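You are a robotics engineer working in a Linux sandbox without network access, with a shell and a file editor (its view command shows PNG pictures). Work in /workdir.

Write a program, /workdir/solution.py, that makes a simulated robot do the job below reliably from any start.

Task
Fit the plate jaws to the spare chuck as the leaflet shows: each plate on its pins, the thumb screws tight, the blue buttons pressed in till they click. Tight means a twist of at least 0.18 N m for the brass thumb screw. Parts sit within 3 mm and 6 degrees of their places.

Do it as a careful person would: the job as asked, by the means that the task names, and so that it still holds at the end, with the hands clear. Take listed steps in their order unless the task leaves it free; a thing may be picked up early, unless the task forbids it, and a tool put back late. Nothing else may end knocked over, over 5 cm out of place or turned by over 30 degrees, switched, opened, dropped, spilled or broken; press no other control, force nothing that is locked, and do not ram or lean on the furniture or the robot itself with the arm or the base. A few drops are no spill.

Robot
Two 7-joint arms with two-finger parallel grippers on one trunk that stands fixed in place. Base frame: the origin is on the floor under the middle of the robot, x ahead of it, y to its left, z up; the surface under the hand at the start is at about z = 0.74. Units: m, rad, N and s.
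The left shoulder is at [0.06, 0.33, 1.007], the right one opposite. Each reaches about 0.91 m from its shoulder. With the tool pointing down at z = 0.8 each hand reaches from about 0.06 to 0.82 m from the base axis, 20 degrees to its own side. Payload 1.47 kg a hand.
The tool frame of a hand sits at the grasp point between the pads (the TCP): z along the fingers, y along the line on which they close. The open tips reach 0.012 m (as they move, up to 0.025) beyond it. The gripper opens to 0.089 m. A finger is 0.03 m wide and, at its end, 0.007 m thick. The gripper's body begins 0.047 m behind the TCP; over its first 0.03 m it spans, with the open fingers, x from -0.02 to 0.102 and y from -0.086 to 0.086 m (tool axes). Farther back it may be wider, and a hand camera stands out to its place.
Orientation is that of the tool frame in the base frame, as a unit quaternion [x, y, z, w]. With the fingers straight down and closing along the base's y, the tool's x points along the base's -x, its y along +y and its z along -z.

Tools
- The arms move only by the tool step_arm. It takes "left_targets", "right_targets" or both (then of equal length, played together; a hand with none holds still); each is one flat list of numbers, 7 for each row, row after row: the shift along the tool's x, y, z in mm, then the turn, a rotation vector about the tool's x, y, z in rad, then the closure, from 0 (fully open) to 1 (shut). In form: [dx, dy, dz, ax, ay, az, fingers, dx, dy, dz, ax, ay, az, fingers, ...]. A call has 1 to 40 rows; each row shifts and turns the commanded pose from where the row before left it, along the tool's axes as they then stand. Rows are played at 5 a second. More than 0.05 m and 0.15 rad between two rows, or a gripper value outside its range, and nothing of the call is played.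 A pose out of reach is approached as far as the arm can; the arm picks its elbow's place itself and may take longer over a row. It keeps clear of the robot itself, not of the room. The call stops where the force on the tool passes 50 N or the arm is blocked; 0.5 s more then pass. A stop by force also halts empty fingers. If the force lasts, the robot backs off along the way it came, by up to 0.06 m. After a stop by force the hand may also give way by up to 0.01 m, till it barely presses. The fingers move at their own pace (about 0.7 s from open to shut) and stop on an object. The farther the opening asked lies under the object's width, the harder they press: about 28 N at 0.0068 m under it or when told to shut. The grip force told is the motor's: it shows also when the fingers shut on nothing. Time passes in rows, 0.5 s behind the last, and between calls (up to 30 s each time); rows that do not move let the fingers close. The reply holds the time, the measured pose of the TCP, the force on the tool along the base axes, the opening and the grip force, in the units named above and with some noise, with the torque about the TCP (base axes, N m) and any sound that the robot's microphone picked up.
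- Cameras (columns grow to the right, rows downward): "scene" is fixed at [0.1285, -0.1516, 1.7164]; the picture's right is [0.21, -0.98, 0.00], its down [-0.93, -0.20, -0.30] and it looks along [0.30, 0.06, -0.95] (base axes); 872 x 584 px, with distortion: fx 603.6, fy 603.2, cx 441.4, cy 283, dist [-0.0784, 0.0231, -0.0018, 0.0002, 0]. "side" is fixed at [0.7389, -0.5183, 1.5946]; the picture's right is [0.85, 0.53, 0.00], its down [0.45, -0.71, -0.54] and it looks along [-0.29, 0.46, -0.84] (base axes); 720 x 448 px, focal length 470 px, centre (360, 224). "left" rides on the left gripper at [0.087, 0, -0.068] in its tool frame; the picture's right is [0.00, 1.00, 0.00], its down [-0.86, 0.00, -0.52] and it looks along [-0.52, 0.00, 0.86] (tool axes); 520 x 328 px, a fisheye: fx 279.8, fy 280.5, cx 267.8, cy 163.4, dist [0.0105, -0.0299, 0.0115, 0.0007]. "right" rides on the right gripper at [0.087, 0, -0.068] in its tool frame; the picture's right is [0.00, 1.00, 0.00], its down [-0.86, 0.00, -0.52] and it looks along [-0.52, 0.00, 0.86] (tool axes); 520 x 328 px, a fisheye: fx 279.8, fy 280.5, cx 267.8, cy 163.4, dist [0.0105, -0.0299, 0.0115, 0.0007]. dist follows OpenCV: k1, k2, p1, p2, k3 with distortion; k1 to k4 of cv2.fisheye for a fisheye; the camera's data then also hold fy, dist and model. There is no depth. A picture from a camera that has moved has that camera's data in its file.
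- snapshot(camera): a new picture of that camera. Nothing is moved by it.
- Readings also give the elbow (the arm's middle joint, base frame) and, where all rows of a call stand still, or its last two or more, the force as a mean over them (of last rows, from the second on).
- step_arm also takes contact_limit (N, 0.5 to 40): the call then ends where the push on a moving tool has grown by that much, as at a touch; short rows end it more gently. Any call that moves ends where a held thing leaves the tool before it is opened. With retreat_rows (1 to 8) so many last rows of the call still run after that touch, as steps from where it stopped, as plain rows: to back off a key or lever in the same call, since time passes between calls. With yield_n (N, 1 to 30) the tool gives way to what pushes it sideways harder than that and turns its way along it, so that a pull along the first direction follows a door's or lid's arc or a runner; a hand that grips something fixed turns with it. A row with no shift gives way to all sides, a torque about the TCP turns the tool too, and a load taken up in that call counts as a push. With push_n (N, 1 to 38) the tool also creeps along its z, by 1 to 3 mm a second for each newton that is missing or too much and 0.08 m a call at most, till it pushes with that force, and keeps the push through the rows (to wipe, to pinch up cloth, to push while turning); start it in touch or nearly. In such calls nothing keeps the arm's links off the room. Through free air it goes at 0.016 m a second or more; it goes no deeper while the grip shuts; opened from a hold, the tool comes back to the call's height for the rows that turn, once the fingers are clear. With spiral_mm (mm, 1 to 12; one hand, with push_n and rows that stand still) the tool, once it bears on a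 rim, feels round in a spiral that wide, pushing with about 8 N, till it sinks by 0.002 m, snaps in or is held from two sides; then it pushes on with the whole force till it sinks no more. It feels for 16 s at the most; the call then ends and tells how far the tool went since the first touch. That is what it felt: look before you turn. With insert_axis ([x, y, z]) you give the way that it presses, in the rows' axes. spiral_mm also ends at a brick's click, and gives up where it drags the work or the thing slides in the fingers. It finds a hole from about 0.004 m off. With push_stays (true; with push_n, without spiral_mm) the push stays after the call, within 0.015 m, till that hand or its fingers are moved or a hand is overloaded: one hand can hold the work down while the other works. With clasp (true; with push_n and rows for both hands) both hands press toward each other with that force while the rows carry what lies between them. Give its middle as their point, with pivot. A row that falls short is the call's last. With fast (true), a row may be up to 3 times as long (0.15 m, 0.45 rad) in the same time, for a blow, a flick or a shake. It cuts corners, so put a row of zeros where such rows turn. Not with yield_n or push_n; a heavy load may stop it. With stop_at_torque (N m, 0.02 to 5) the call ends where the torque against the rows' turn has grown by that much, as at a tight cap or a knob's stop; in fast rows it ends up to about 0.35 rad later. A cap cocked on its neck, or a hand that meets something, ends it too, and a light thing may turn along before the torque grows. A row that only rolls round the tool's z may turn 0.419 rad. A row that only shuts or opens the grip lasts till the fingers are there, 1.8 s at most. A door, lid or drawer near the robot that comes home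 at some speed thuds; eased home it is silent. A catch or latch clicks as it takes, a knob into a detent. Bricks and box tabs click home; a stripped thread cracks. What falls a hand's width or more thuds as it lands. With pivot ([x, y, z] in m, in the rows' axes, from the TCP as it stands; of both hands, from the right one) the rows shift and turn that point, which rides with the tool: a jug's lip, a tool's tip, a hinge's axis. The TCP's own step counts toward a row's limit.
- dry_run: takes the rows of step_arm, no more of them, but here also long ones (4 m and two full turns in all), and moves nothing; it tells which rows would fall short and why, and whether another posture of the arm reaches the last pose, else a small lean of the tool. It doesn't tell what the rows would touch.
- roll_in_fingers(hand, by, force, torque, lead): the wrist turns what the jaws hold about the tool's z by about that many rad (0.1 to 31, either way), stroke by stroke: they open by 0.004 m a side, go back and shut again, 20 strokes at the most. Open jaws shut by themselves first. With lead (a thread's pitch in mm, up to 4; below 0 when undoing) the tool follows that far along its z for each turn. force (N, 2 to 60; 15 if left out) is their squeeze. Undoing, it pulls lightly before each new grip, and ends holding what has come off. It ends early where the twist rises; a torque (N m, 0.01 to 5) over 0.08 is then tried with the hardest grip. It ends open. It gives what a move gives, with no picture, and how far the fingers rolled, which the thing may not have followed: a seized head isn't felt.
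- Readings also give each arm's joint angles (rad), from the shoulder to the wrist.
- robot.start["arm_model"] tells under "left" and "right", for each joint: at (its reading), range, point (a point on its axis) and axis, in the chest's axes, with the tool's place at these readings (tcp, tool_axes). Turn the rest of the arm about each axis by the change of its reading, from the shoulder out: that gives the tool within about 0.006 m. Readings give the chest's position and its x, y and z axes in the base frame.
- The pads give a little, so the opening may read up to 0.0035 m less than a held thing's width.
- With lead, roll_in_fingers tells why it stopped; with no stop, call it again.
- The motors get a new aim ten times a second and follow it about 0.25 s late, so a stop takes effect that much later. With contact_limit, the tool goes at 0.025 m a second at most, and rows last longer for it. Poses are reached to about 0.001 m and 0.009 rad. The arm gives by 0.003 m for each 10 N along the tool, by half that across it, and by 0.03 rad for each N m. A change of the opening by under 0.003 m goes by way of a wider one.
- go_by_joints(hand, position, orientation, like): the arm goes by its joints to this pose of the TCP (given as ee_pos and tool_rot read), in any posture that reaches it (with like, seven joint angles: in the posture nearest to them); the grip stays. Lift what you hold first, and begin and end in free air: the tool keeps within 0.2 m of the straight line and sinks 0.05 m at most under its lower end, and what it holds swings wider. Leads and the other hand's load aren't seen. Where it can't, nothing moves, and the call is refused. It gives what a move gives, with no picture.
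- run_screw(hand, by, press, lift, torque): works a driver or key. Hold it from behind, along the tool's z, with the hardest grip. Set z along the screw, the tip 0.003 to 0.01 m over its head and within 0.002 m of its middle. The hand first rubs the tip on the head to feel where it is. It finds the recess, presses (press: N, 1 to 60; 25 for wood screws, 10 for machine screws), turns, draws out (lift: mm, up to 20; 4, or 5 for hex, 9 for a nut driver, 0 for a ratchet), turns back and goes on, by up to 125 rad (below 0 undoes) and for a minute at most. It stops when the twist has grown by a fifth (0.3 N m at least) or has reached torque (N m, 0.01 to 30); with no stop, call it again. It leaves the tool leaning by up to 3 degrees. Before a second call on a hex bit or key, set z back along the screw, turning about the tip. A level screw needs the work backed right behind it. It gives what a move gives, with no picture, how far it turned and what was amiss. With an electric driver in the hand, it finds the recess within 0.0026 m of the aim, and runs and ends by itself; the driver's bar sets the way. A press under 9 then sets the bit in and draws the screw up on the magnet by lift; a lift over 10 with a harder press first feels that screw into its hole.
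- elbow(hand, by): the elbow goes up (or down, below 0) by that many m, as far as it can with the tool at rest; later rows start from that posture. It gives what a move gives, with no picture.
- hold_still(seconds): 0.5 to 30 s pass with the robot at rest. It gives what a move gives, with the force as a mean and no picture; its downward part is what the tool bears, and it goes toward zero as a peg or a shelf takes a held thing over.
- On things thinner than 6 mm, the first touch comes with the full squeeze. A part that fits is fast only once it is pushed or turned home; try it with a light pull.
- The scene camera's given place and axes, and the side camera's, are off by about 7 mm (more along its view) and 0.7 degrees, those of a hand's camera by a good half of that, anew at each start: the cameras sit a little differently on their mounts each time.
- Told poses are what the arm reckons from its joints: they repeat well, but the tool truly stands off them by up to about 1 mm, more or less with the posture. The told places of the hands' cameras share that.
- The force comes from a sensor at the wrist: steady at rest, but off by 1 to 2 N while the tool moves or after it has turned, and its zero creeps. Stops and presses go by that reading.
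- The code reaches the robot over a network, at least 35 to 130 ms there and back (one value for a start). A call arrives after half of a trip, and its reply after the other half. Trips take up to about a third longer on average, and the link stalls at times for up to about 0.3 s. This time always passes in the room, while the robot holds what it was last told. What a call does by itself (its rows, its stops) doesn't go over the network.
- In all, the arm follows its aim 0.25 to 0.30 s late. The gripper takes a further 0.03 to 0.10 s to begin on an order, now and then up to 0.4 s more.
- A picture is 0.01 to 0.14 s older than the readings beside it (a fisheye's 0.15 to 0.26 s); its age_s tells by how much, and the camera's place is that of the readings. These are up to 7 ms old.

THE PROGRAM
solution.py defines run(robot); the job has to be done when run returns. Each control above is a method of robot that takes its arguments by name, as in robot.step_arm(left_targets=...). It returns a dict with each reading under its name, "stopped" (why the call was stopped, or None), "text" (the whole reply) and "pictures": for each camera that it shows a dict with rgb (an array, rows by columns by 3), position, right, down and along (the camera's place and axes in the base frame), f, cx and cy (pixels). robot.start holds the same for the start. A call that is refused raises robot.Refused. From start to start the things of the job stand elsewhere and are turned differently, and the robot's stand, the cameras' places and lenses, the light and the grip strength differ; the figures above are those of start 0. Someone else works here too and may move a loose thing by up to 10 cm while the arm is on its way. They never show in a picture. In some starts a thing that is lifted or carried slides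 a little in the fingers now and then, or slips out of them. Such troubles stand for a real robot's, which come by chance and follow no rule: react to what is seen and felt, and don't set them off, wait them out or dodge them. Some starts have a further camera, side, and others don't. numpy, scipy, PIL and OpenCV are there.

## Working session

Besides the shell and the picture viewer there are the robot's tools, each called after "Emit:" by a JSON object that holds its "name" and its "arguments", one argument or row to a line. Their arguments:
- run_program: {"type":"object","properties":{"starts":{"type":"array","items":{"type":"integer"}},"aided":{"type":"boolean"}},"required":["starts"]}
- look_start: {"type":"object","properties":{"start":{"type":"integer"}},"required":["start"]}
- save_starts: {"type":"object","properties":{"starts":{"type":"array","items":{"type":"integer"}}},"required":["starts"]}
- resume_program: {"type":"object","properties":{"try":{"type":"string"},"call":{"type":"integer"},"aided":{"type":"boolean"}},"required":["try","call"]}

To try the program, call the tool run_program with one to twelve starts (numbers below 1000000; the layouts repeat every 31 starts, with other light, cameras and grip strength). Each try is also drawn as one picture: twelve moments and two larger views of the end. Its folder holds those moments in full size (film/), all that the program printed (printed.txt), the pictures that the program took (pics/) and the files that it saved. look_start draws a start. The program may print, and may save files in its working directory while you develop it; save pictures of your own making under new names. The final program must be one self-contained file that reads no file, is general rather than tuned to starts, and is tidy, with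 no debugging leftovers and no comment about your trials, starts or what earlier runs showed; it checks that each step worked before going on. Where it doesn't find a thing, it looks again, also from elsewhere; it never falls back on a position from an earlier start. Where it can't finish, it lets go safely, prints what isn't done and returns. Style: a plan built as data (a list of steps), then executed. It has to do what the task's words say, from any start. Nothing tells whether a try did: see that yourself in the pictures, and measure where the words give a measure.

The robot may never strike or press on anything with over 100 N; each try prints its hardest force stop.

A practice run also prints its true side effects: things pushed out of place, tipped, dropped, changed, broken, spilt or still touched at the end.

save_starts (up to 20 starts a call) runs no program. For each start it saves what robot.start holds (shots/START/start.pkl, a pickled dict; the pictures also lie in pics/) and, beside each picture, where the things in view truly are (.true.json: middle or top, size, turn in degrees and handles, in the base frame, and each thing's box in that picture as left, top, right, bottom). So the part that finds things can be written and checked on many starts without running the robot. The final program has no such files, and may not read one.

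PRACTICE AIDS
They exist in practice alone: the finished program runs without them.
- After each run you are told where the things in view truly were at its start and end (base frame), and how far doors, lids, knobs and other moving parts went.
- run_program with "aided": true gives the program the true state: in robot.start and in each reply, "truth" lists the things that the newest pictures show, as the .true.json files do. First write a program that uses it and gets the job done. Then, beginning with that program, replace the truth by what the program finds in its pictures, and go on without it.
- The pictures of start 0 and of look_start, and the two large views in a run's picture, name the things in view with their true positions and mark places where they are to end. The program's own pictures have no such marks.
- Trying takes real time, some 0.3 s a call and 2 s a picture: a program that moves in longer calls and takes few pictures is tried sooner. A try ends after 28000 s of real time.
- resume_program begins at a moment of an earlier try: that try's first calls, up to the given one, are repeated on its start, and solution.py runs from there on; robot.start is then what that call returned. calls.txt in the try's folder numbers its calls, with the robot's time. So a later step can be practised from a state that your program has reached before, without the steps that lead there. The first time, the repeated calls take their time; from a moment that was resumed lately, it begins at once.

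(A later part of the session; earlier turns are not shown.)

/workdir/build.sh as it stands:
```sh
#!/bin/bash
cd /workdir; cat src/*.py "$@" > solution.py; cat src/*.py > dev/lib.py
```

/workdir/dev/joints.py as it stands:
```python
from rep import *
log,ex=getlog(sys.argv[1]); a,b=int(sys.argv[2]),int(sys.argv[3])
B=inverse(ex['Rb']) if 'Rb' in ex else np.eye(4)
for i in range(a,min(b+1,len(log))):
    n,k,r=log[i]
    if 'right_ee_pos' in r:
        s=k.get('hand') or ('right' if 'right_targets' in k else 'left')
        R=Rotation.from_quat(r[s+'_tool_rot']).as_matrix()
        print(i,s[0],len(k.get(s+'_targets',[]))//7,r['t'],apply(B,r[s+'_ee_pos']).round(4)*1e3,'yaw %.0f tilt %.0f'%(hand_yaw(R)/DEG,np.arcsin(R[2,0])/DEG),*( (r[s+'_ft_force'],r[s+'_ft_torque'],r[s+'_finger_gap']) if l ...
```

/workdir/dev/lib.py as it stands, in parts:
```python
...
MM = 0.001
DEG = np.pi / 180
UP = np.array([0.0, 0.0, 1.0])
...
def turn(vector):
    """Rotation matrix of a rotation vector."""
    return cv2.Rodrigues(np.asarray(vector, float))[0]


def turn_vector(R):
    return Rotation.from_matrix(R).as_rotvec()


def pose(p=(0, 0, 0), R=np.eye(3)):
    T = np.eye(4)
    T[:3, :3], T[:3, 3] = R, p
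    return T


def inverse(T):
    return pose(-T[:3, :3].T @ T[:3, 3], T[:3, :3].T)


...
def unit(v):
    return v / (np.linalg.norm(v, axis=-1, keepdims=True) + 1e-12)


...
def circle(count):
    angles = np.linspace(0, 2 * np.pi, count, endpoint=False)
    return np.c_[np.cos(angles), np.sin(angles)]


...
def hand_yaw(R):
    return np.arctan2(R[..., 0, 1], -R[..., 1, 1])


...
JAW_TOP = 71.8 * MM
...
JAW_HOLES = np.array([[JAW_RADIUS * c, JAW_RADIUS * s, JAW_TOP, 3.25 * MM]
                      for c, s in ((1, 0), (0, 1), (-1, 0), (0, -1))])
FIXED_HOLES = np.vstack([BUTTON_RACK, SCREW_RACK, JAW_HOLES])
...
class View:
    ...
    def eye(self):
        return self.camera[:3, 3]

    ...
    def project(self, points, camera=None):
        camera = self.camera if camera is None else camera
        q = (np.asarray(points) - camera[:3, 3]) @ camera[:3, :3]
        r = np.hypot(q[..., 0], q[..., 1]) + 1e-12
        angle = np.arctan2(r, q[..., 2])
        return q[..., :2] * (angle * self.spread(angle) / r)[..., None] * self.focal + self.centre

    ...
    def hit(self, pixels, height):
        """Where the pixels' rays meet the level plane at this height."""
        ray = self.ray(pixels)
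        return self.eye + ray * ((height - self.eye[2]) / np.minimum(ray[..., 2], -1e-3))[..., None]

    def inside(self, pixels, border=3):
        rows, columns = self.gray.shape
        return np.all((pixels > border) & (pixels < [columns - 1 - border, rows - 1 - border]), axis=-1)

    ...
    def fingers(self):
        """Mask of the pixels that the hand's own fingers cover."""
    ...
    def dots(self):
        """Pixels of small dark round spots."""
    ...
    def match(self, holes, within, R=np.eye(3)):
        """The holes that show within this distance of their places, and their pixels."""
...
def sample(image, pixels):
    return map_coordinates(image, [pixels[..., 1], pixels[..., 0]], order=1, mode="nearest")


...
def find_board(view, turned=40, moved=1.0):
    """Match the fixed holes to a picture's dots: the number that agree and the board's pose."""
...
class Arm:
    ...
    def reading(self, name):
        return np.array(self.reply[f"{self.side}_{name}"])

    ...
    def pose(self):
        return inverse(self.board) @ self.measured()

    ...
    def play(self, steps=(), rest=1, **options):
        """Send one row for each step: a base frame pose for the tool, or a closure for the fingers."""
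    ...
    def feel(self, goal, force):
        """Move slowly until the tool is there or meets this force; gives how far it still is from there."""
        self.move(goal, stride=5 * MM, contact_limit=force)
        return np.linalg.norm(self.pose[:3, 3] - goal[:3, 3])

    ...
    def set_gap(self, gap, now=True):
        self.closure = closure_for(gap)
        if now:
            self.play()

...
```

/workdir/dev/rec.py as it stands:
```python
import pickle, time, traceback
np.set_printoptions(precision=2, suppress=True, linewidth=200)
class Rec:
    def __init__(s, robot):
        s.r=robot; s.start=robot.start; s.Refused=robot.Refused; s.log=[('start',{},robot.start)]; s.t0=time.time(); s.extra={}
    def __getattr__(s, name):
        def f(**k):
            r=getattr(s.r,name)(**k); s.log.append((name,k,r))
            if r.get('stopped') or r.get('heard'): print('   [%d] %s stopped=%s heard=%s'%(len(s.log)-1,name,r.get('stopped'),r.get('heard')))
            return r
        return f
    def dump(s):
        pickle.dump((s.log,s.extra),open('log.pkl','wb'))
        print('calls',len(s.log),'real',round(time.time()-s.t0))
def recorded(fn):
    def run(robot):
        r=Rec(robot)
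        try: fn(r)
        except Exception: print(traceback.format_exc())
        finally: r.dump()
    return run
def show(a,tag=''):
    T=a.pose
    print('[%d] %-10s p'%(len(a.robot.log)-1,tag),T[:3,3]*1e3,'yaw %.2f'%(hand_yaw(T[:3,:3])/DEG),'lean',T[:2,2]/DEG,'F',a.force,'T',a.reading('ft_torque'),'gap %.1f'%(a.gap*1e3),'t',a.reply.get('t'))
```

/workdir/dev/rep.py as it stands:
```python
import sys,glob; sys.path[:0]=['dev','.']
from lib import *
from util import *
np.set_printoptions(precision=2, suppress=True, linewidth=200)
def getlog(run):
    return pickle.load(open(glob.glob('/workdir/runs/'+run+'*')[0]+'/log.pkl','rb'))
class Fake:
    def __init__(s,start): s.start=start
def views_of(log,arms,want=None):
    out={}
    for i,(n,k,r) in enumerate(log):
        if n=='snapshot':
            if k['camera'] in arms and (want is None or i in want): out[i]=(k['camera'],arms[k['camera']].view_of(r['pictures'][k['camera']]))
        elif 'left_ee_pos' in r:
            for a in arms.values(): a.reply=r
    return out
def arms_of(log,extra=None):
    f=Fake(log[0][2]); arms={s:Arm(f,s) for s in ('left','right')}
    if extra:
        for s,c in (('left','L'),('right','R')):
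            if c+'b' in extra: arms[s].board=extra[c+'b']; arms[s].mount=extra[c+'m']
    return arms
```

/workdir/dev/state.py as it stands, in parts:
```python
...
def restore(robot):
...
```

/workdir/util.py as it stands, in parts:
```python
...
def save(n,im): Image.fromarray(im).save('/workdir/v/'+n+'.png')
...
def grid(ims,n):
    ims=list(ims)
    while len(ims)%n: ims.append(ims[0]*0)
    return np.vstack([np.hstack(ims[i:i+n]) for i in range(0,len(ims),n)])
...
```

Emit:
{"name": "resume_program", "arguments": {
  "try": "026_start5",
  "call": 147,
  "aided": true
}}

```text
start 5: the program ran to its end; ended at 406 s after 92 calls; force stops 0; side effects: none; picture: runs/027_start5/film.png
truly, at the start (base frame, m): aluminium jaw plate middle [0.423, 0.123, 0.765], turned -90.0 degrees; aluminium jaw plate middle [0.571, 0.123, 0.765], turned -90.0 degrees; aluminium jaw plate middle [0.423, 0.03, 0.765], turned -90.0 degrees; aluminium jaw plate middle [0.571, 0.03, 0.765], turned -90.0 degrees; brass thumb screw middle [0.526, -0.212, 0.769], turned -77.0 degrees; brass thumb screw middle [0.576, -0.39, 0.769], turned 94.0 degrees; brass thumb screw middle [0.614, -0.189, 0.769], turned -93.0 degrees; brass thumb screw middle [0.507, -0.387, 0.769], turned -82.0 degrees; blue rubber button middle [0.329, -0.124, 0.753], turned 170.0 degrees; blue rubber button middle [0.333, -0.179, 0.753], turned -113.0 degrees; blue rubber button middle [0.37, -0.116, 0.765], turned 75.0 degrees; blue rubber button middle [0.61, -0.055, 0.765], turned -47.0 degrees; blue rubber button middle [0.327, -0.051, 0.753], turned 36.0 degrees; blue rubber button middle [0.578, -0.139, 0.765], turned 150.0 degrees; blue rubber button middle [0.623,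 -0.109, 0.765], turned -16.0 degrees; blue rubber button middle [0.38, -0.197, 0.765], turned 68.0 degrees
truly, at the end (base frame, m): aluminium jaw plate middle [0.512, -0.215, 0.768], turned 109.0 degrees; aluminium jaw plate middle [0.603, -0.115, 0.766], turned -174.0 degrees; aluminium jaw plate middle [0.49, -0.045, 0.817], turned 84.0 degrees; aluminium jaw plate middle [0.377, -0.117, 0.767], turned 10.0 degrees; brass thumb screw middle [0.489, -0.058, 0.822], turned -10.0 degrees; brass thumb screw middle [0.576, -0.39, 0.769], turned 94.0 degrees; brass thumb screw middle [0.614, -0.189, 0.769], turned -93.0 degrees; brass thumb screw middle [0.507, -0.387, 0.769], turned -82.0 degrees; blue rubber button middle [0.329, -0.124, 0.753], turned 170.0 degrees; blue rubber button middle [0.333, -0.179, 0.753], turned -113.0 degrees; blue rubber button middle [0.353, -0.122, 0.761], turned 106.0 degrees; blue rubber button middle [0.627, -0.056, 0.761], turned -94.0 degrees; blue rubber button middle [0.327, -0.051, 0.753], turned 36.0 degrees; blue rubber button middle [0.385, -0.355, 0.77], turned 151.0 degrees; blue rubber button middle [0.631, -0.103, 0.762], turned -61.0 degrees; blue rubber button middle [0.38, -0.197, 0.765], turned 68.0 degrees
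start screw [(-1.0, [0.486, -0.061, 0.822])] plate [(89.0, [0.486, -0.048, 0.817])]
loosened screw [(0.0, [0.486, -0.061, 0.822])] plate [(89.0, [0.486, -0.048, 0.817])]
bias 0.2025
slow [0.19 0.18 0.12 0.13 0.12 0.21 0.2  0.17 0.15 0.15 0.11 0.09 0.14 0.14 0.18 0.15 0.14 0.13 0.09 0.08 0.12 0.12 0.18 0.13]
after slow screw [(-3.0, [0.486, -0.061, 0.822])] plate [(89.0, [0.486, -0.048, 0.817])]
fast end 0.08749999999999997
after fast screw [(-4.0, [0.486, -0.061, 0.822])] plate [(89.0, [0.486, -0.048, 0.817])]
t: 368.7
 ['t: 368.7', 'chest position: [-0.0001, 0.0, 1.0069]', 'chest axes: [[1.0, 0.0, 0.0], [0.0, 1.0, 0.0], [0.0, 0.0, 1.0]]', 'fingers rolled: 0.803', 'strokes: 1']
after roll screw [(-4.0, [0.486, -0.061, 0.822])] plate [(89.0, [0.486, -0.048, 0.817])]
bias 0.1975
   [60] step_arm stopped=stopped in row 3 (right hand): the force on the tool changed by as much as was asked; the commanded pose now lies on the row's line, as far along as the tool got heard=None
[60] touch      p [  0.18  54.09 123.13] yaw -20.14 lean [-0.2   0.08] F [-0.1 -0.5  0.6] T [ 0.02  0.03 -0.01] gap 0.0 t 379.0
[61] pushed     p [  0.38  54.28 122.93] yaw -20.26 lean [-0.07  0.17] F [-8.81 -5.66 20.11] T [-0.14  0.16 -0.06] gap 0.0 t 380.8
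top 20 [[-0.16 -0.11 -0.11 -0.11 -0.04 -0.07 -0.08 -0.07]
 [19.71 18.2  19.6  18.6  19.6  18.7  18.1  19.6 ]]
[69]            p [  4.89  56.68 122.83] yaw -47.50 lean [0.49 0.46] F [-0.5  -1.47 19.6 ] T [-0.03  0.06  0.13] gap 0.0 t 387.0
after top screw [(-5.0, [0.486, -0.061, 0.822])] plate [(89.0, [0.486, -0.048, 0.817])]
bias 0.0075
   [78] step_arm stopped=stopped in row 3 (right hand): the force on the tool changed by as much as was asked; the commanded pose now lies on the row's line, as far along as the tool got heard=None
[78] touch      p [ -0.32  54.69 123.23] yaw -19.80 lean [-0.13 -0.17] F [0.  0.1 0.6] T [-0.06  0.    0.  ] gap 0.0 t 395.5
[79] pushed     p [ -0.02  55.29 123.03] yaw -20.26 lean [-0.07  0.17] F [-14.82  -8.43  34.71] T [-0.28  0.22 -0.2 ] gap 0.0 t 397.3
top 35 [[ 0.04  0.17  0.21  0.19  0.16  0.21  0.17  0.22]
 [33.11 33.5  34.91 34.71 33.9  34.6  33.9  34.3 ]]
[87]            p [  5.79  58.57 123.12] yaw -46.88 lean [0.93 0.9 ] F [-5.71 -2.25 34.3 ] T [-0.17  0.04  0.23] gap 0.0 t 403.5
after top screw [(-10.0, [0.489, -0.058, 0.822])] plate [(84.0, [0.49, -0.045, 0.817])]
calls 91 real 302
```

```bash
cd /workdir && cat > dev/x1.py <<'E'
@recorded
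def run(robot):
    L,a=restore(robot)
    def yaw(tag):
        r=robot.snapshot(camera='right'); T=r.get('truth')
        T=T['things'] if isinstance(T,dict) else T
        s=[t for t in T if 'screw' in t['name'] and t['centre'][2]>0.81]; p=[t for t in T if 'plate' in t['name'] and t['centre'][2]>0.81 and t['centre'][1]>-0.08]
        print(tag,'hand %.1f'%(hand_yaw(a.pose)/DEG),'screw',[(t['yaw'],t['centre']) for t in s],'plate',[(t['yaw'],t['centre']) for t in p])
        return s
    def tz(): return a.reading('ft_torque')[2]
    a.set_gap(0.035); print(yaw('start'))
    a.play([a.aim@pose(R=turn(-k*0.41*UP)) for k in range(1,13)]); a.feel(a.pose,5)
    a.set_gap(0); tw=[]; hot=0
    for k in range(60):
        a.play([a.aim@pose(R=turn((0.05 if hot else 0.12)*UP))],rest=0); tw.append(tz())
        if hot or (k>2 and tw[-1]-np.median(tw[-6:-1])>0.07):
            hot+=1; yaw('%d %.2f'%(k,tw[-1]))
        if hot>11: break
    print(np.array(tw))
    def bias():
        a.set_gap(0.035); b=[]
        for _ in range(6): a.play(); b.append(tz())
        print('bias',np.array(b),np.mean(b))
    bias(); yaw('open')
    for rep in range(3):
        a.play([a.aim@pose(R=turn(-k*0.41*UP)) for k in range(1,7)]); a.set_gap(0)
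        a.play([a.aim@pose(R=turn(k*0.41*UP)) for k in range(1,7)],rest=0); print('end',tz()); a.set_gap(0.035); yaw('fast stroke')
    for rep in range(2):
        a.play([a.aim@pose(R=turn(-k*0.41*UP)) for k in range(1,3)]); a.set_gap(0)
        a.play([a.aim@pose(R=turn(k*0.04*UP)) for k in range(1,21)],rest=0); print('end',tz()); a.set_gap(0.035); yaw('slow stroke')
    for lim in (0.16,0.19,0.22,0.25):
        a.play([a.aim@pose(R=turn(-k*0.41*UP)) for k in range(1,3)]); a.set_gap(0); y=hand_yaw(a.pose)
        a.play([a.aim@pose(R=turn(k*0.1*UP)) for k in range(1,9)],rest=0,stop_at_torque=lim); print('limit',lim,'turned',(y-hand_yaw(a.pose))/DEG); a.set_gap(0.035)
    yaw('end')
E
./build.sh dev/rec.py dev/state.py dev/x1.py
```

```text
(no output)
```

Emit:
{"name": "resume_program", "arguments": {
  "try": "026_start5",
  "call": 137,
  "aided": true
}}

```text
start 5: the program ran to its end; ended at 386 s after 104 calls; force stops 0; side effects: none; picture: runs/028_start5/film.png
truly, at the start (base frame, m): aluminium jaw plate middle [0.423, 0.123, 0.765], turned -90.0 degrees; aluminium jaw plate middle [0.571, 0.123, 0.765], turned -90.0 degrees; aluminium jaw plate middle [0.423, 0.03, 0.765], turned -90.0 degrees; aluminium jaw plate middle [0.571, 0.03, 0.765], turned -90.0 degrees; brass thumb screw middle [0.526, -0.212, 0.769], turned -77.0 degrees; brass thumb screw middle [0.576, -0.39, 0.769], turned 94.0 degrees; brass thumb screw middle [0.614, -0.189, 0.769], turned -93.0 degrees; brass thumb screw middle [0.507, -0.387, 0.769], turned -82.0 degrees; blue rubber button middle [0.329, -0.124, 0.753], turned 170.0 degrees; blue rubber button middle [0.333, -0.179, 0.753], turned -113.0 degrees; blue rubber button middle [0.37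, -0.116, 0.765], turned 75.0 degrees; blue rubber button middle [0.61, -0.055, 0.765], turned -47.0 degrees; blue rubber button middle [0.327, -0.051, 0.753], turned 36.0 degrees; blue rubber button middle [0.578, -0.139, 0.765], turned 150.0 degrees; blue rubber button middle [0.623, -0.109, 0.765], turned -16.0 degrees; blue rubber button middle [0.38, -0.197, 0.765], turned 68.0 degrees
truly, at the end (base frame, m): aluminium jaw plate middle [0.512, -0.215, 0.768], turned 109.0 degrees; aluminium jaw plate middle [0.603, -0.115, 0.766], turned -174.0 degrees; aluminium jaw plate middle [0.487, -0.047, 0.817], turned 88.0 degrees; aluminium jaw plate middle [0.418, -0.112, 0.817], turned 178.0 degrees; brass thumb screw middle [0.487, -0.06, 0.822], turned -7.0 degrees; brass thumb screw middle [0.576, -0.39, 0.769], turned 94.0 degrees; brass thumb screw middle [0.614, -0.189, 0.769], turned -93.0 degrees; brass thumb screw middle [0.507, -0.387, 0.769], turned -82.0 degrees; blue rubber button middle [0.329, -0.124, 0.753], turned 170.0 degrees; blue rubber button middle [0.333, -0.179, 0.753], turned -113.0 degrees; blue rubber button middle [0.37, -0.116, 0.765], turned 75.0 degrees; blue rubber button middle [0.627, -0.056, 0.761], turned -94.0 degrees; blue rubber button middle [0.327, -0.051, 0.753], turned 36.0 degrees; blue rubber button middle [0.385, -0.355, 0.77], turned 151.0 degrees; blue rubber button middle [0.631, -0.103, 0.762], turned -61.0 degrees; blue rubber button middle [0.38, -0.197, 0.765], turned 68.0 degrees
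8, 0.817])]
27 0.38 hand -5.0 screw [(9.0, [0.485, -0.061, 0.822])] plate [(90.0, [0.485, -0.048, 0.817])]
28 0.44 hand -8.1 screw [(7.0, [0.485, -0.061, 0.822])] plate [(90.0, [0.485, -0.048, 0.817])]
29 0.38 hand -11.0 screw [(7.0, [0.485, -0.061, 0.822])] plate [(90.0, [0.485, -0.048, 0.817])]
30 0.39 hand -13.7 screw [(7.0, [0.485, -0.061, 0.822])] plate [(90.0, [0.485, -0.048, 0.817])]
31 0.38 hand -16.8 screw [(6.0, [0.485, -0.061, 0.822])] plate [(90.0, [0.485, -0.047, 0.817])]
32 0.33 hand -19.7 screw [(6.0, [0.485, -0.061, 0.822])] plate [(90.0, [0.485, -0.047, 0.817])]
33 0.30 hand -22.4 screw [(6.0, [0.485, -0.061, 0.822])] plate [(90.0, [0.485, -0.047, 0.817])]
34 0.30 hand -25.4 screw [(6.0, [0.485, -0.061, 0.822])] plate [(90.0, [0.485, -0.047, 0.817])]
[0.03 0.03 0.06 0.08 0.1  0.1  0.11 0.12 0.13 0.12 0.14 0.14 0.17 0.15 0.17 0.19 0.2  0.21 0.19 0.21 0.22 0.23 0.26 0.35 0.33 0.35 0.37 0.38 0.44 0.38 0.39 0.38 0.33 0.3  0.3 ]
bias [0.19 0.18 0.19 0.2  0.19 0.19] 0.18999999999999997
open hand -25.5 screw [(6.0, [0.485, -0.061, 0.822])] plate [(90.0, [0.485, -0.047, 0.817])]
end 0.32
fast stroke hand -25.5 screw [(-1.0, [0.486, -0.06, 0.822])] plate [(89.0, [0.486, -0.047, 0.817])]
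end 0.35
fast stroke hand -25.6 screw [(-4.0, [0.486, -0.06, 0.822])] plate [(89.0, [0.486, -0.047, 0.817])]
end 0.41
fast stroke hand -25.4 screw [(-5.0, [0.487, -0.061, 0.822])] plate [(88.0, [0.487, -0.047, 0.817])]
end 0.4
slow stroke hand -24.3 screw [(-6.0, [0.487, -0.061, 0.822])] plate [(88.0, [0.487, -0.047, 0.817])]
end 0.44
slow stroke hand -23.2 screw [(-7.0, [0.487, -0.061, 0.822])] plate [(88.0, [0.488, -0.047, 0.817])]
   [88] step_arm stopped=stopped in row 2 (right hand): the torque grew by the amount asked; the commanded pose is now the measured one heard=None
limit 0.16 turned 0.13627359852258425
   [92] step_arm stopped=stopped in row 2 (right hand): the torque grew by the amount asked; the commanded pose is now the measured one heard=None
limit 0.19 turned 1.6513187041874087
   [96] step_arm stopped=stopped in row 2 (right hand): the torque grew by the amount asked; the commanded pose is now the measured one heard=None
limit 0.22 turned 1.8455569527360172
   [100] step_arm stopped=stopped in row 3 (right hand): the torque grew by the amount asked; the commanded pose is now the measured one heard=None
limit 0.25 turned 4.317014726010623
end hand 157.0 screw [(-7.0, [0.487, -0.06, 0.822])] plate [(88.0, [0.487, -0.047, 0.817])]
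calls 103 real 292
```

```bash
cd /workdir && head -12 runs/028_start5/printed.txt | cut -c1-700; python dev/joints.py 028_start5 1 6 f;  python dev/joints.py 028_start5 84 104 f
```

```text
start hand -110.7 screw [(-179.0, [0.485, -0.061, 0.823])] plate [(90.0, [0.486, -0.048, 0.817])]
[{'name': 'brass thumb screw', 'centre': [0.485, -0.061, 0.823], 'size': [0.026, 0.026, 0.034], 'yaw': -179.0, 'tilt': 0, 'foot_top_z': [0.806, 0.839]}]
23 0.35 hand 6.1 screw [(17.0, [0.485, -0.061, 0.822])] plate [(90.0, [0.485, -0.048, 0.817])]
24 0.33 hand 3.4 screw [(14.0, [0.485, -0.061, 0.822])] plate [(90.0, [0.485, -0.048, 0.817])]
25 0.35 hand 0.4 screw [(12.0, [0.485, -0.061, 0.822])] plate [(90.0, [0.485, -0.048, 0.817])]
26 0.37 hand -2.4 screw [(11.0, [0.485, -0.061, 0.822])] plate [(90.0, [0.485, -0.048, 0.817])]
27 0.38 hand -5.0 screw [(9.0, [0.485, -0.061, 0.822])] plate [(90.0, [0.485, -0.048, 0.817])]
28 0.44 hand -8.1 screw [(7.0, [0.485, -0.061, 0.822])] plate [(90.0, [0.485, -0.048, 0.817])]
29 0.38 hand -11.0 screw [(7.0, [0.485, -0.061, 0.822])] plate [(90.0, [0.485, -0.048, 0.817])]
30 0.39 hand -13.7 screw [(7.0, [0.485, -0.061, 0.822])] plate [(90.0, [0.485, -0.048, 0.817])]
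31 0.38 hand -16.8 screw [(6.0, [0.485, -0.061, 0.822])] plate [(90.0, [0.485, -0.047, 0.817])]
32 0.33 hand -19.7 screw [(6.0, [0.485, -0.061, 0.822])] plate [(90.0, [0.485, -0.047, 0.817])]
1 r 1 296.7 [485.  -60.3 851.5] yaw -111 tilt -0 [-0.9, 0.8, 0.8] [-0.2, -0.09, 0.11] 0.0347  
3 r 13 299.9 [484.9 -59.6 851.2] yaw 171 tilt -0 [0.1, -0.1, 0.0] [0.01, 0.02, 0.0] 0.0347  
4 r 2 300.9 [484.4 -59.1 851.3] yaw 171 tilt -1 [-0.2, 0.0, -0.3] [-0.01, -0.03, 0.0] 0.0347  
5 r 1 302.1 [484.6 -59.8 851.3] yaw 171 tilt -1 [-0.4, -1.4, 0.1] [-0.07, -0.03, -0.01] 0.0257  
6 r 1 302.8 [484.6 -59.8 851.3] yaw 164 tilt -1 [0.8, -2.4, 0.1] [-0.03, -0.03, 0.03] 0.0257  
84 r 1 369.6 [484.8 -59.1 850.6] yaw -23 tilt 0 [-1.7, 1.8, 1.6] [-0.39, -0.19, 0.2] 0.0347  
86 r 3 370.8 [485.  -59.6 850.9] yaw 24 tilt 0 [-1.6, 1.7, 1.6] [-0.38, -0.18, 0.18] 0.0347  
87 r 1 371.8 [485.4 -60.1 851.2] yaw 24 tilt 0 [-0.2, 0.0, 1.5] [-0.4, -0.19, 0.18] 0.0257  
88 r 8 372.6 [485.5 -60.1 851.1] yaw 24 tilt 1 [0.5, -1.4, 0.3] [0.02, 0.0, -0.1] 0.0257  2 (right hand): the torque grew by the amount asked; the com 
89 r 1 373.6 [485.5 -60.  851.1] yaw 24 tilt 1 [0.5, -0.2, -0.2] [0.03, 0.07, 0.0] 0.0347  
90 r 3 374.8 [485.4 -60.2 850.9] yaw 71 tilt 0 [0.5, -0.4, -0.5] [0.09, 0.06, -0.04] 0.0347  
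91 r 1 375.8 [485.9 -60.3 851.2] yaw 71 tilt 0 [2.1, -0.9, -0.2] [0.07, 0.03, -0.06] 0.0257  
92 r 8 376.6 [485.9 -59.7 851.2] yaw 69 tilt 0 [1.2, 0.0, 0.1] [0.02, 0.03, -0.04] 0.0257  2 (right hand): the torque grew by the amount asked; the com 
93 r 1 377.6 [485.9 -59.7 851.2] yaw 69 tilt 0 [0.0, 0.2, 0.1] [-0.03, 0.0, 0.0] 0.0347  
94 r 3 378.8 [486.  -59.6 851. ] yaw 116 tilt -1 [0.9, -0.3, -0.4] [0.09, 0.11, -0.07] 0.0347  
95 r 1 379.8 [486.1 -59.5 851. ] yaw 116 tilt -1 [1.6, 0.2, -0.4] [0.08, 0.04, -0.05] 0.0257  
96 r 8 380.7 [485.8 -59.2 850.9] yaw 114 tilt -1 [0.8, 0.2, -0.2] [-0.04, 0.01, -0.08] 0.0257  2 (right hand): the torque grew by the amount asked; the com 
97 r 1 381.7 [485.8 -59.2 850.9] yaw 114 tilt -1 [-0.1, -0.1, -0.2] [0.02, 0.0, 0.01] 0.0347  
98 r 3 382.9 [485.7 -59.9 851.2] yaw 162 tilt -1 [0.5, -0.8, -0.9] [0.16, 0.05, -0.07] 0.0347  
99 r 1 383.9 [486.  -59.6 851. ] yaw 162 tilt -1 [1.2, -0.4, -0.9] [0.11, 0.09, -0.05] 0.0257  
100 r 8 384.9 [486.1 -59.7 851. ] yaw 157 tilt -1 [0.8, 0.1, -0.1] [0.0, -0.01, 0.05] 0.0257  3 (right hand): the torque grew by the amount asked; the com 
101 r 1 385.8 [486.  -59.7 850.9] yaw 157 tilt -1 [-0.2, 0.1, -0.1] [-0.02, -0.03, 0.01] 0.0347  
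```

```bash
cd /workdir
cat > dev/t20.py <<'E'
from rep import *
log,ex=getlog('026_start11'); arms=arms_of(log,ex); a=arms['left']; a.mount=a.told_mount; a.board=ex['Rb']
V=[v for i,(s,v) in views_of(log,arms,range(21,33)).items()]
for v in V:
    sc,f=find_board(v,2,0.04); print('score %.1f'%sc,len(v.dots()),None if f is None else f[:3,3]*1e3, [len(v.match(FIXED_HOLES,w)[0]) for w in (0.006,0.012)])
    if sc>=5: v.camera=inverse(f)@v.camera
    print('    ',v.match(FIXED_HOLES,0.006)[0])
E
python dev/t20.py
```

```text
score 0.0 82 None [0, 1]
     []
score 9.0 110 [-1.41  4.13  0.  ] [7, 12]
     [ 1  2  4  5  6  7  9 11 15]
score 11.3 85 [-0.91  4.2   0.  ] [7, 8]
     [ 1  3  4  8  9 11 15]
score 12.6 96 [-0.18  2.49  0.  ] [7, 7]
     [ 0  1  3  8 12 15]
score 9.6 79 [-0.02  5.16  0.  ] [4, 5]
     [ 9 15]
score 0.0 99 None [0, 0]
     []
```

```bash
cd /workdir && cat >> dev/t20.py <<'E'
def rimdbg(self, centre, radius, R=np.eye(3), reach=1.6 * MM):
        ring = circle(24)
        terms = np.c_[ring, np.ones(len(ring))]
        radii = radius + np.linspace(-reach, reach, 33)
        for _ in range(3):
            pixels = self.project(centre + (ring @ R[:, :2].T)[:, None] * radii[:, None])
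            if not self.inside(pixels, 1).all(): return None
            gray = sample(self.gray, pixels)
            slope = cv2.GaussianBlur(np.gradient(gray, axis=1), (0, 0), 1.5, sigmaY=0.01)
            near = np.abs(np.arange(len(radii)) - slope.argmax(axis=1)[:, None]) < 9
            weight = np.clip(slope - 0.5 * slope.max(axis=1, keepdims=True), 0, None) * near
            edge = (weight * radii).sum(axis=1) / (weight.sum(axis=1) + 1e-9)
            trust = np.ones(len(ring))
            for _ in range(4):
                fit = np.linalg.lstsq(terms * trust[:, None], edge * trust, rcond=None)[0]
                miss = terms @ fit - edge
                trust = 1 / np.sqrt(1 + (miss / (0.15 * MM)) ** 2)
            centre = centre + R[:, :2] @ fit[:2]
        ps = np.linalg.norm(centre - self.eye) / self.focal[0]
        return 'miss %.2f/%.2f rad %.2f/%.2f dark %.2f px %.2f'%(np.quantile(np.abs(miss), 0.7)*1e3,(0.12 * MM + 0.2 * ps)*1e3,(fit[2] - radius)*1e3,(0.4 * MM + 0.3 * ps)*1e3,np.median(gray[:, 2] / (gray[:, -1] + 1)),ps*1e3)
ims=[]
for v in V[1:5]:
    k=v.match(FIXED_HOLES,0.006)[0]
    for i,h in enumerate(FIXED_HOLES):
        uv=v.project(h[:3])
        if v.inside(uv,10) and sample(v.fingers(),uv[None])[0]==0:
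            if i not in k: print(i,'cos %.2f'%(-unit(h[:3]-v.eye)[2]),rimdbg(v,h[:3],h[3]))
            c=cv2.getRectSubPix(v.rgb,(20,20),tuple(map(float,uv))); c=up(c,5).copy(); cv2.putText(c,str(i),(2,12),0,0.5,(0,255,0) if i in k else (255,0,0),2); ims.append(c)
    print()
save('a',grid(ims,14))
E
python dev/t20.py | tail -n +13
```

```text
12 cos 0.88 miss 0.95/0.28 rad -0.54/0.64 dark 1.00 px 0.81
13 cos 0.81 miss 1.56/0.30 rad -1.41/0.66 dark 1.06 px 0.88
14 cos 0.88 miss 2.01/0.28 rad -1.02/0.64 dark 1.00 px 0.81

0 cos 0.67 miss 2.11/0.41 rad -1.03/0.83 dark 0.99 px 1.43
5 cos 0.83 miss 0.18/0.35 rad -0.89/0.75 dark 0.44 px 1.16
6 cos 0.81 miss 0.14/0.36 rad -0.77/0.76 dark 0.46 px 1.19
7 cos 0.87 miss 0.17/0.34 rad -0.82/0.73 dark 0.42 px 1.10
10 cos 0.76 miss 1.42/0.37 rad -0.50/0.77 dark 0.98 px 1.23
12 cos 0.99 miss 1.34/0.28 rad -0.08/0.64 dark 1.01 px 0.80
13 cos 0.92 miss 0.69/0.29 rad -0.76/0.66 dark 1.02 px 0.87
14 cos 0.86 miss 0.71/0.31 rad -0.46/0.68 dark 1.00 px 0.93

2 cos 0.71 miss 0.34/0.34 rad -0.76/0.74 dark 0.50 px 1.12
4 cos 0.66 miss 0.34/0.36 rad -0.90/0.76 dark 0.57 px 1.20
5 cos 0.74 miss 0.23/0.34 rad -1.02/0.72 dark 0.53 px 1.08
6 cos 0.67 miss 0.27/0.36 rad -0.82/0.76 dark 0.60 px 1.19
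7 cos 0.75 miss 0.37/0.33 rad -0.84/0.72 dark 0.41 px 1.07
9 cos 0.69 miss 0.40/0.34 rad -0.67/0.73 dark 0.51 px 1.09
10 cos 0.57 miss 0.48/0.39 rad -0.04/0.80 dark 0.99 px 1.33
11 cos 0.66 miss 1.24/0.35 rad -0.25/0.75 dark 0.89 px 1.16
13 cos 1.00 miss 1.49/0.25 rad -0.51/0.59 dark 1.05 px 0.63
14 cos 0.90 miss 1.22/0.26 rad -0.35/0.61 dark 0.99 px 0.69

1 cos 0.62 miss 0.23/0.35 rad -0.91/0.74 dark 0.59 px 1.13
4 cos 0.64 miss 0.19/0.34 rad -0.80/0.73 dark 0.53 px 1.08
5 cos 0.73 miss 0.15/0.31 rad -0.72/0.69 dark 0.39 px 0.96
6 cos 0.65 miss 0.20/0.33 rad -0.80/0.72 dark 0.49 px 1.07
7 cos 0.74 miss 0.32/0.31 rad -0.85/0.68 dark 0.40 px 0.94
12 cos 0.91 miss 1.33/0.24 rad 0.11/0.58 dark 1.00 px 0.59
13 cos 1.00 miss 1.96/0.23 rad -0.14/0.56 dark 1.04 px 0.53
14 cos 0.91 miss 0.99/0.24 rad -0.31/0.58 dark 0.97 px 0.59
```

View /workdir/v/a.png

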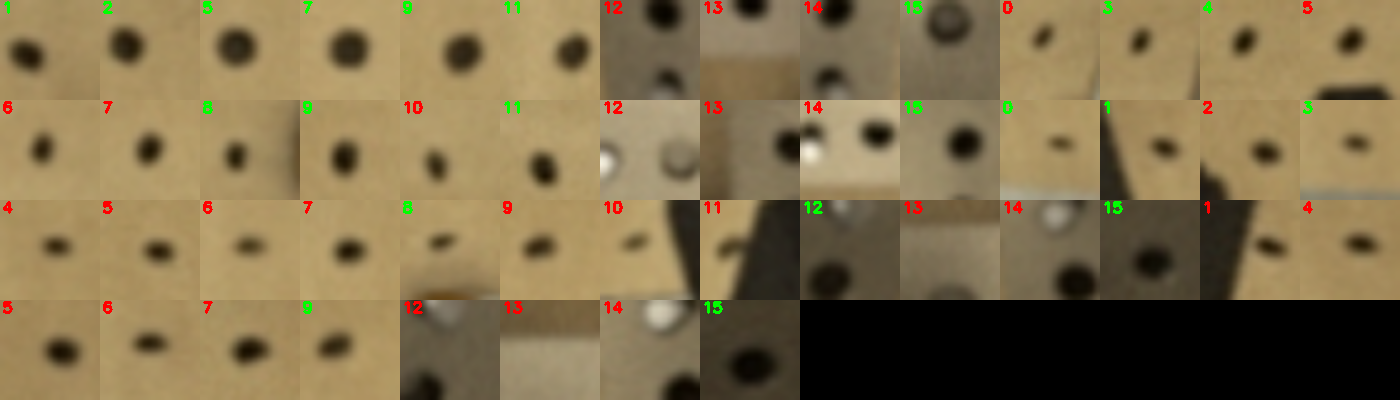

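```bash
cd /workdir && cat > dev/t21.py <<'E'
from rep import *
log,ex=getlog('026_start11'); arms=arms_of(log,ex); print(ex['Rb'])
a=arms['left']; a.mount=a.told_mount; a.board=ex['Rb']
V=[v for i,(s,v) in views_of(log,arms,range(21,33)).items()]
for v in V[1:5]:
    sc,f=find_board(v,2,0.04); print('score %.1f'%sc,f[:3,3]*1e3,turn_vector(f[:3,:3])/DEG)
V=[v for i,(s,v) in views_of(log,arms,range(1,20)).items()]
for v in V: print(v.match(FIXED_HOLES,0.003)[0], [(v.hit(px,JAW_TOP)*1e3)[:2].round(1) for px in v.match(JAW_HOLES,0.008)[1]])
E
python dev/t21.py
```

```text
[[ 1.   -0.    0.    0.39]
 [ 0.    1.   -0.   -0.01]
 [-0.    0.    1.    0.74]
 [ 0.    0.    0.    1.  ]]
score 9.0 [-1.41  4.13  0.  ] [0. 0. 0.]
score 11.3 [-0.91  4.2   0.  ] [0. 0. 0.]
score 12.6 [-0.18  2.49  0.  ] [0. 0. 0.]
score 9.6 [-0.02  5.16  0.  ] [0. 0. 0.]
[ 0  1  2  3  4  5  6  7  8  9 10 11] []
[ 1  2  3  4  5  6  7  8  9 10 11] []
[ 1  2  3  4  5  6  7  8  9 10 11] []
[ 1  4  5  6  7  9 11 12 13 14 15] [array([54.3,  0.2]), array([ 0.6, 53.9]), array([-53.5,   0. ]), array([  0.6, -53.9])]
[ 1  2  4  5  6  7  8  9 10 11 12 13 15] [array([54.3,  0.2]), array([ 0.4, 54.2]), array([  0.4, -54. ])]
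[ 0  1  2  3  4  5  6  7  8  9 12 13 14 15] [array([53.9,  0.3]), array([-0.1, 54.2]), array([-54.2,   0.2]), array([ -0., -54.])]
[ 2  5  7 12 14 15] [array([54. , -0.1]), array([-54. ,  -0.3]), array([ -0.1, -54.1])]
[ 2  5  7  9 11 12 13 14 15] [array([54. ,  0.1]), array([-0.1, 54.1]), array([-54. ,   0.1]), array([  0. , -53.9])]
[ 0  1  4  5  6  7  8  9 10 11] []
```

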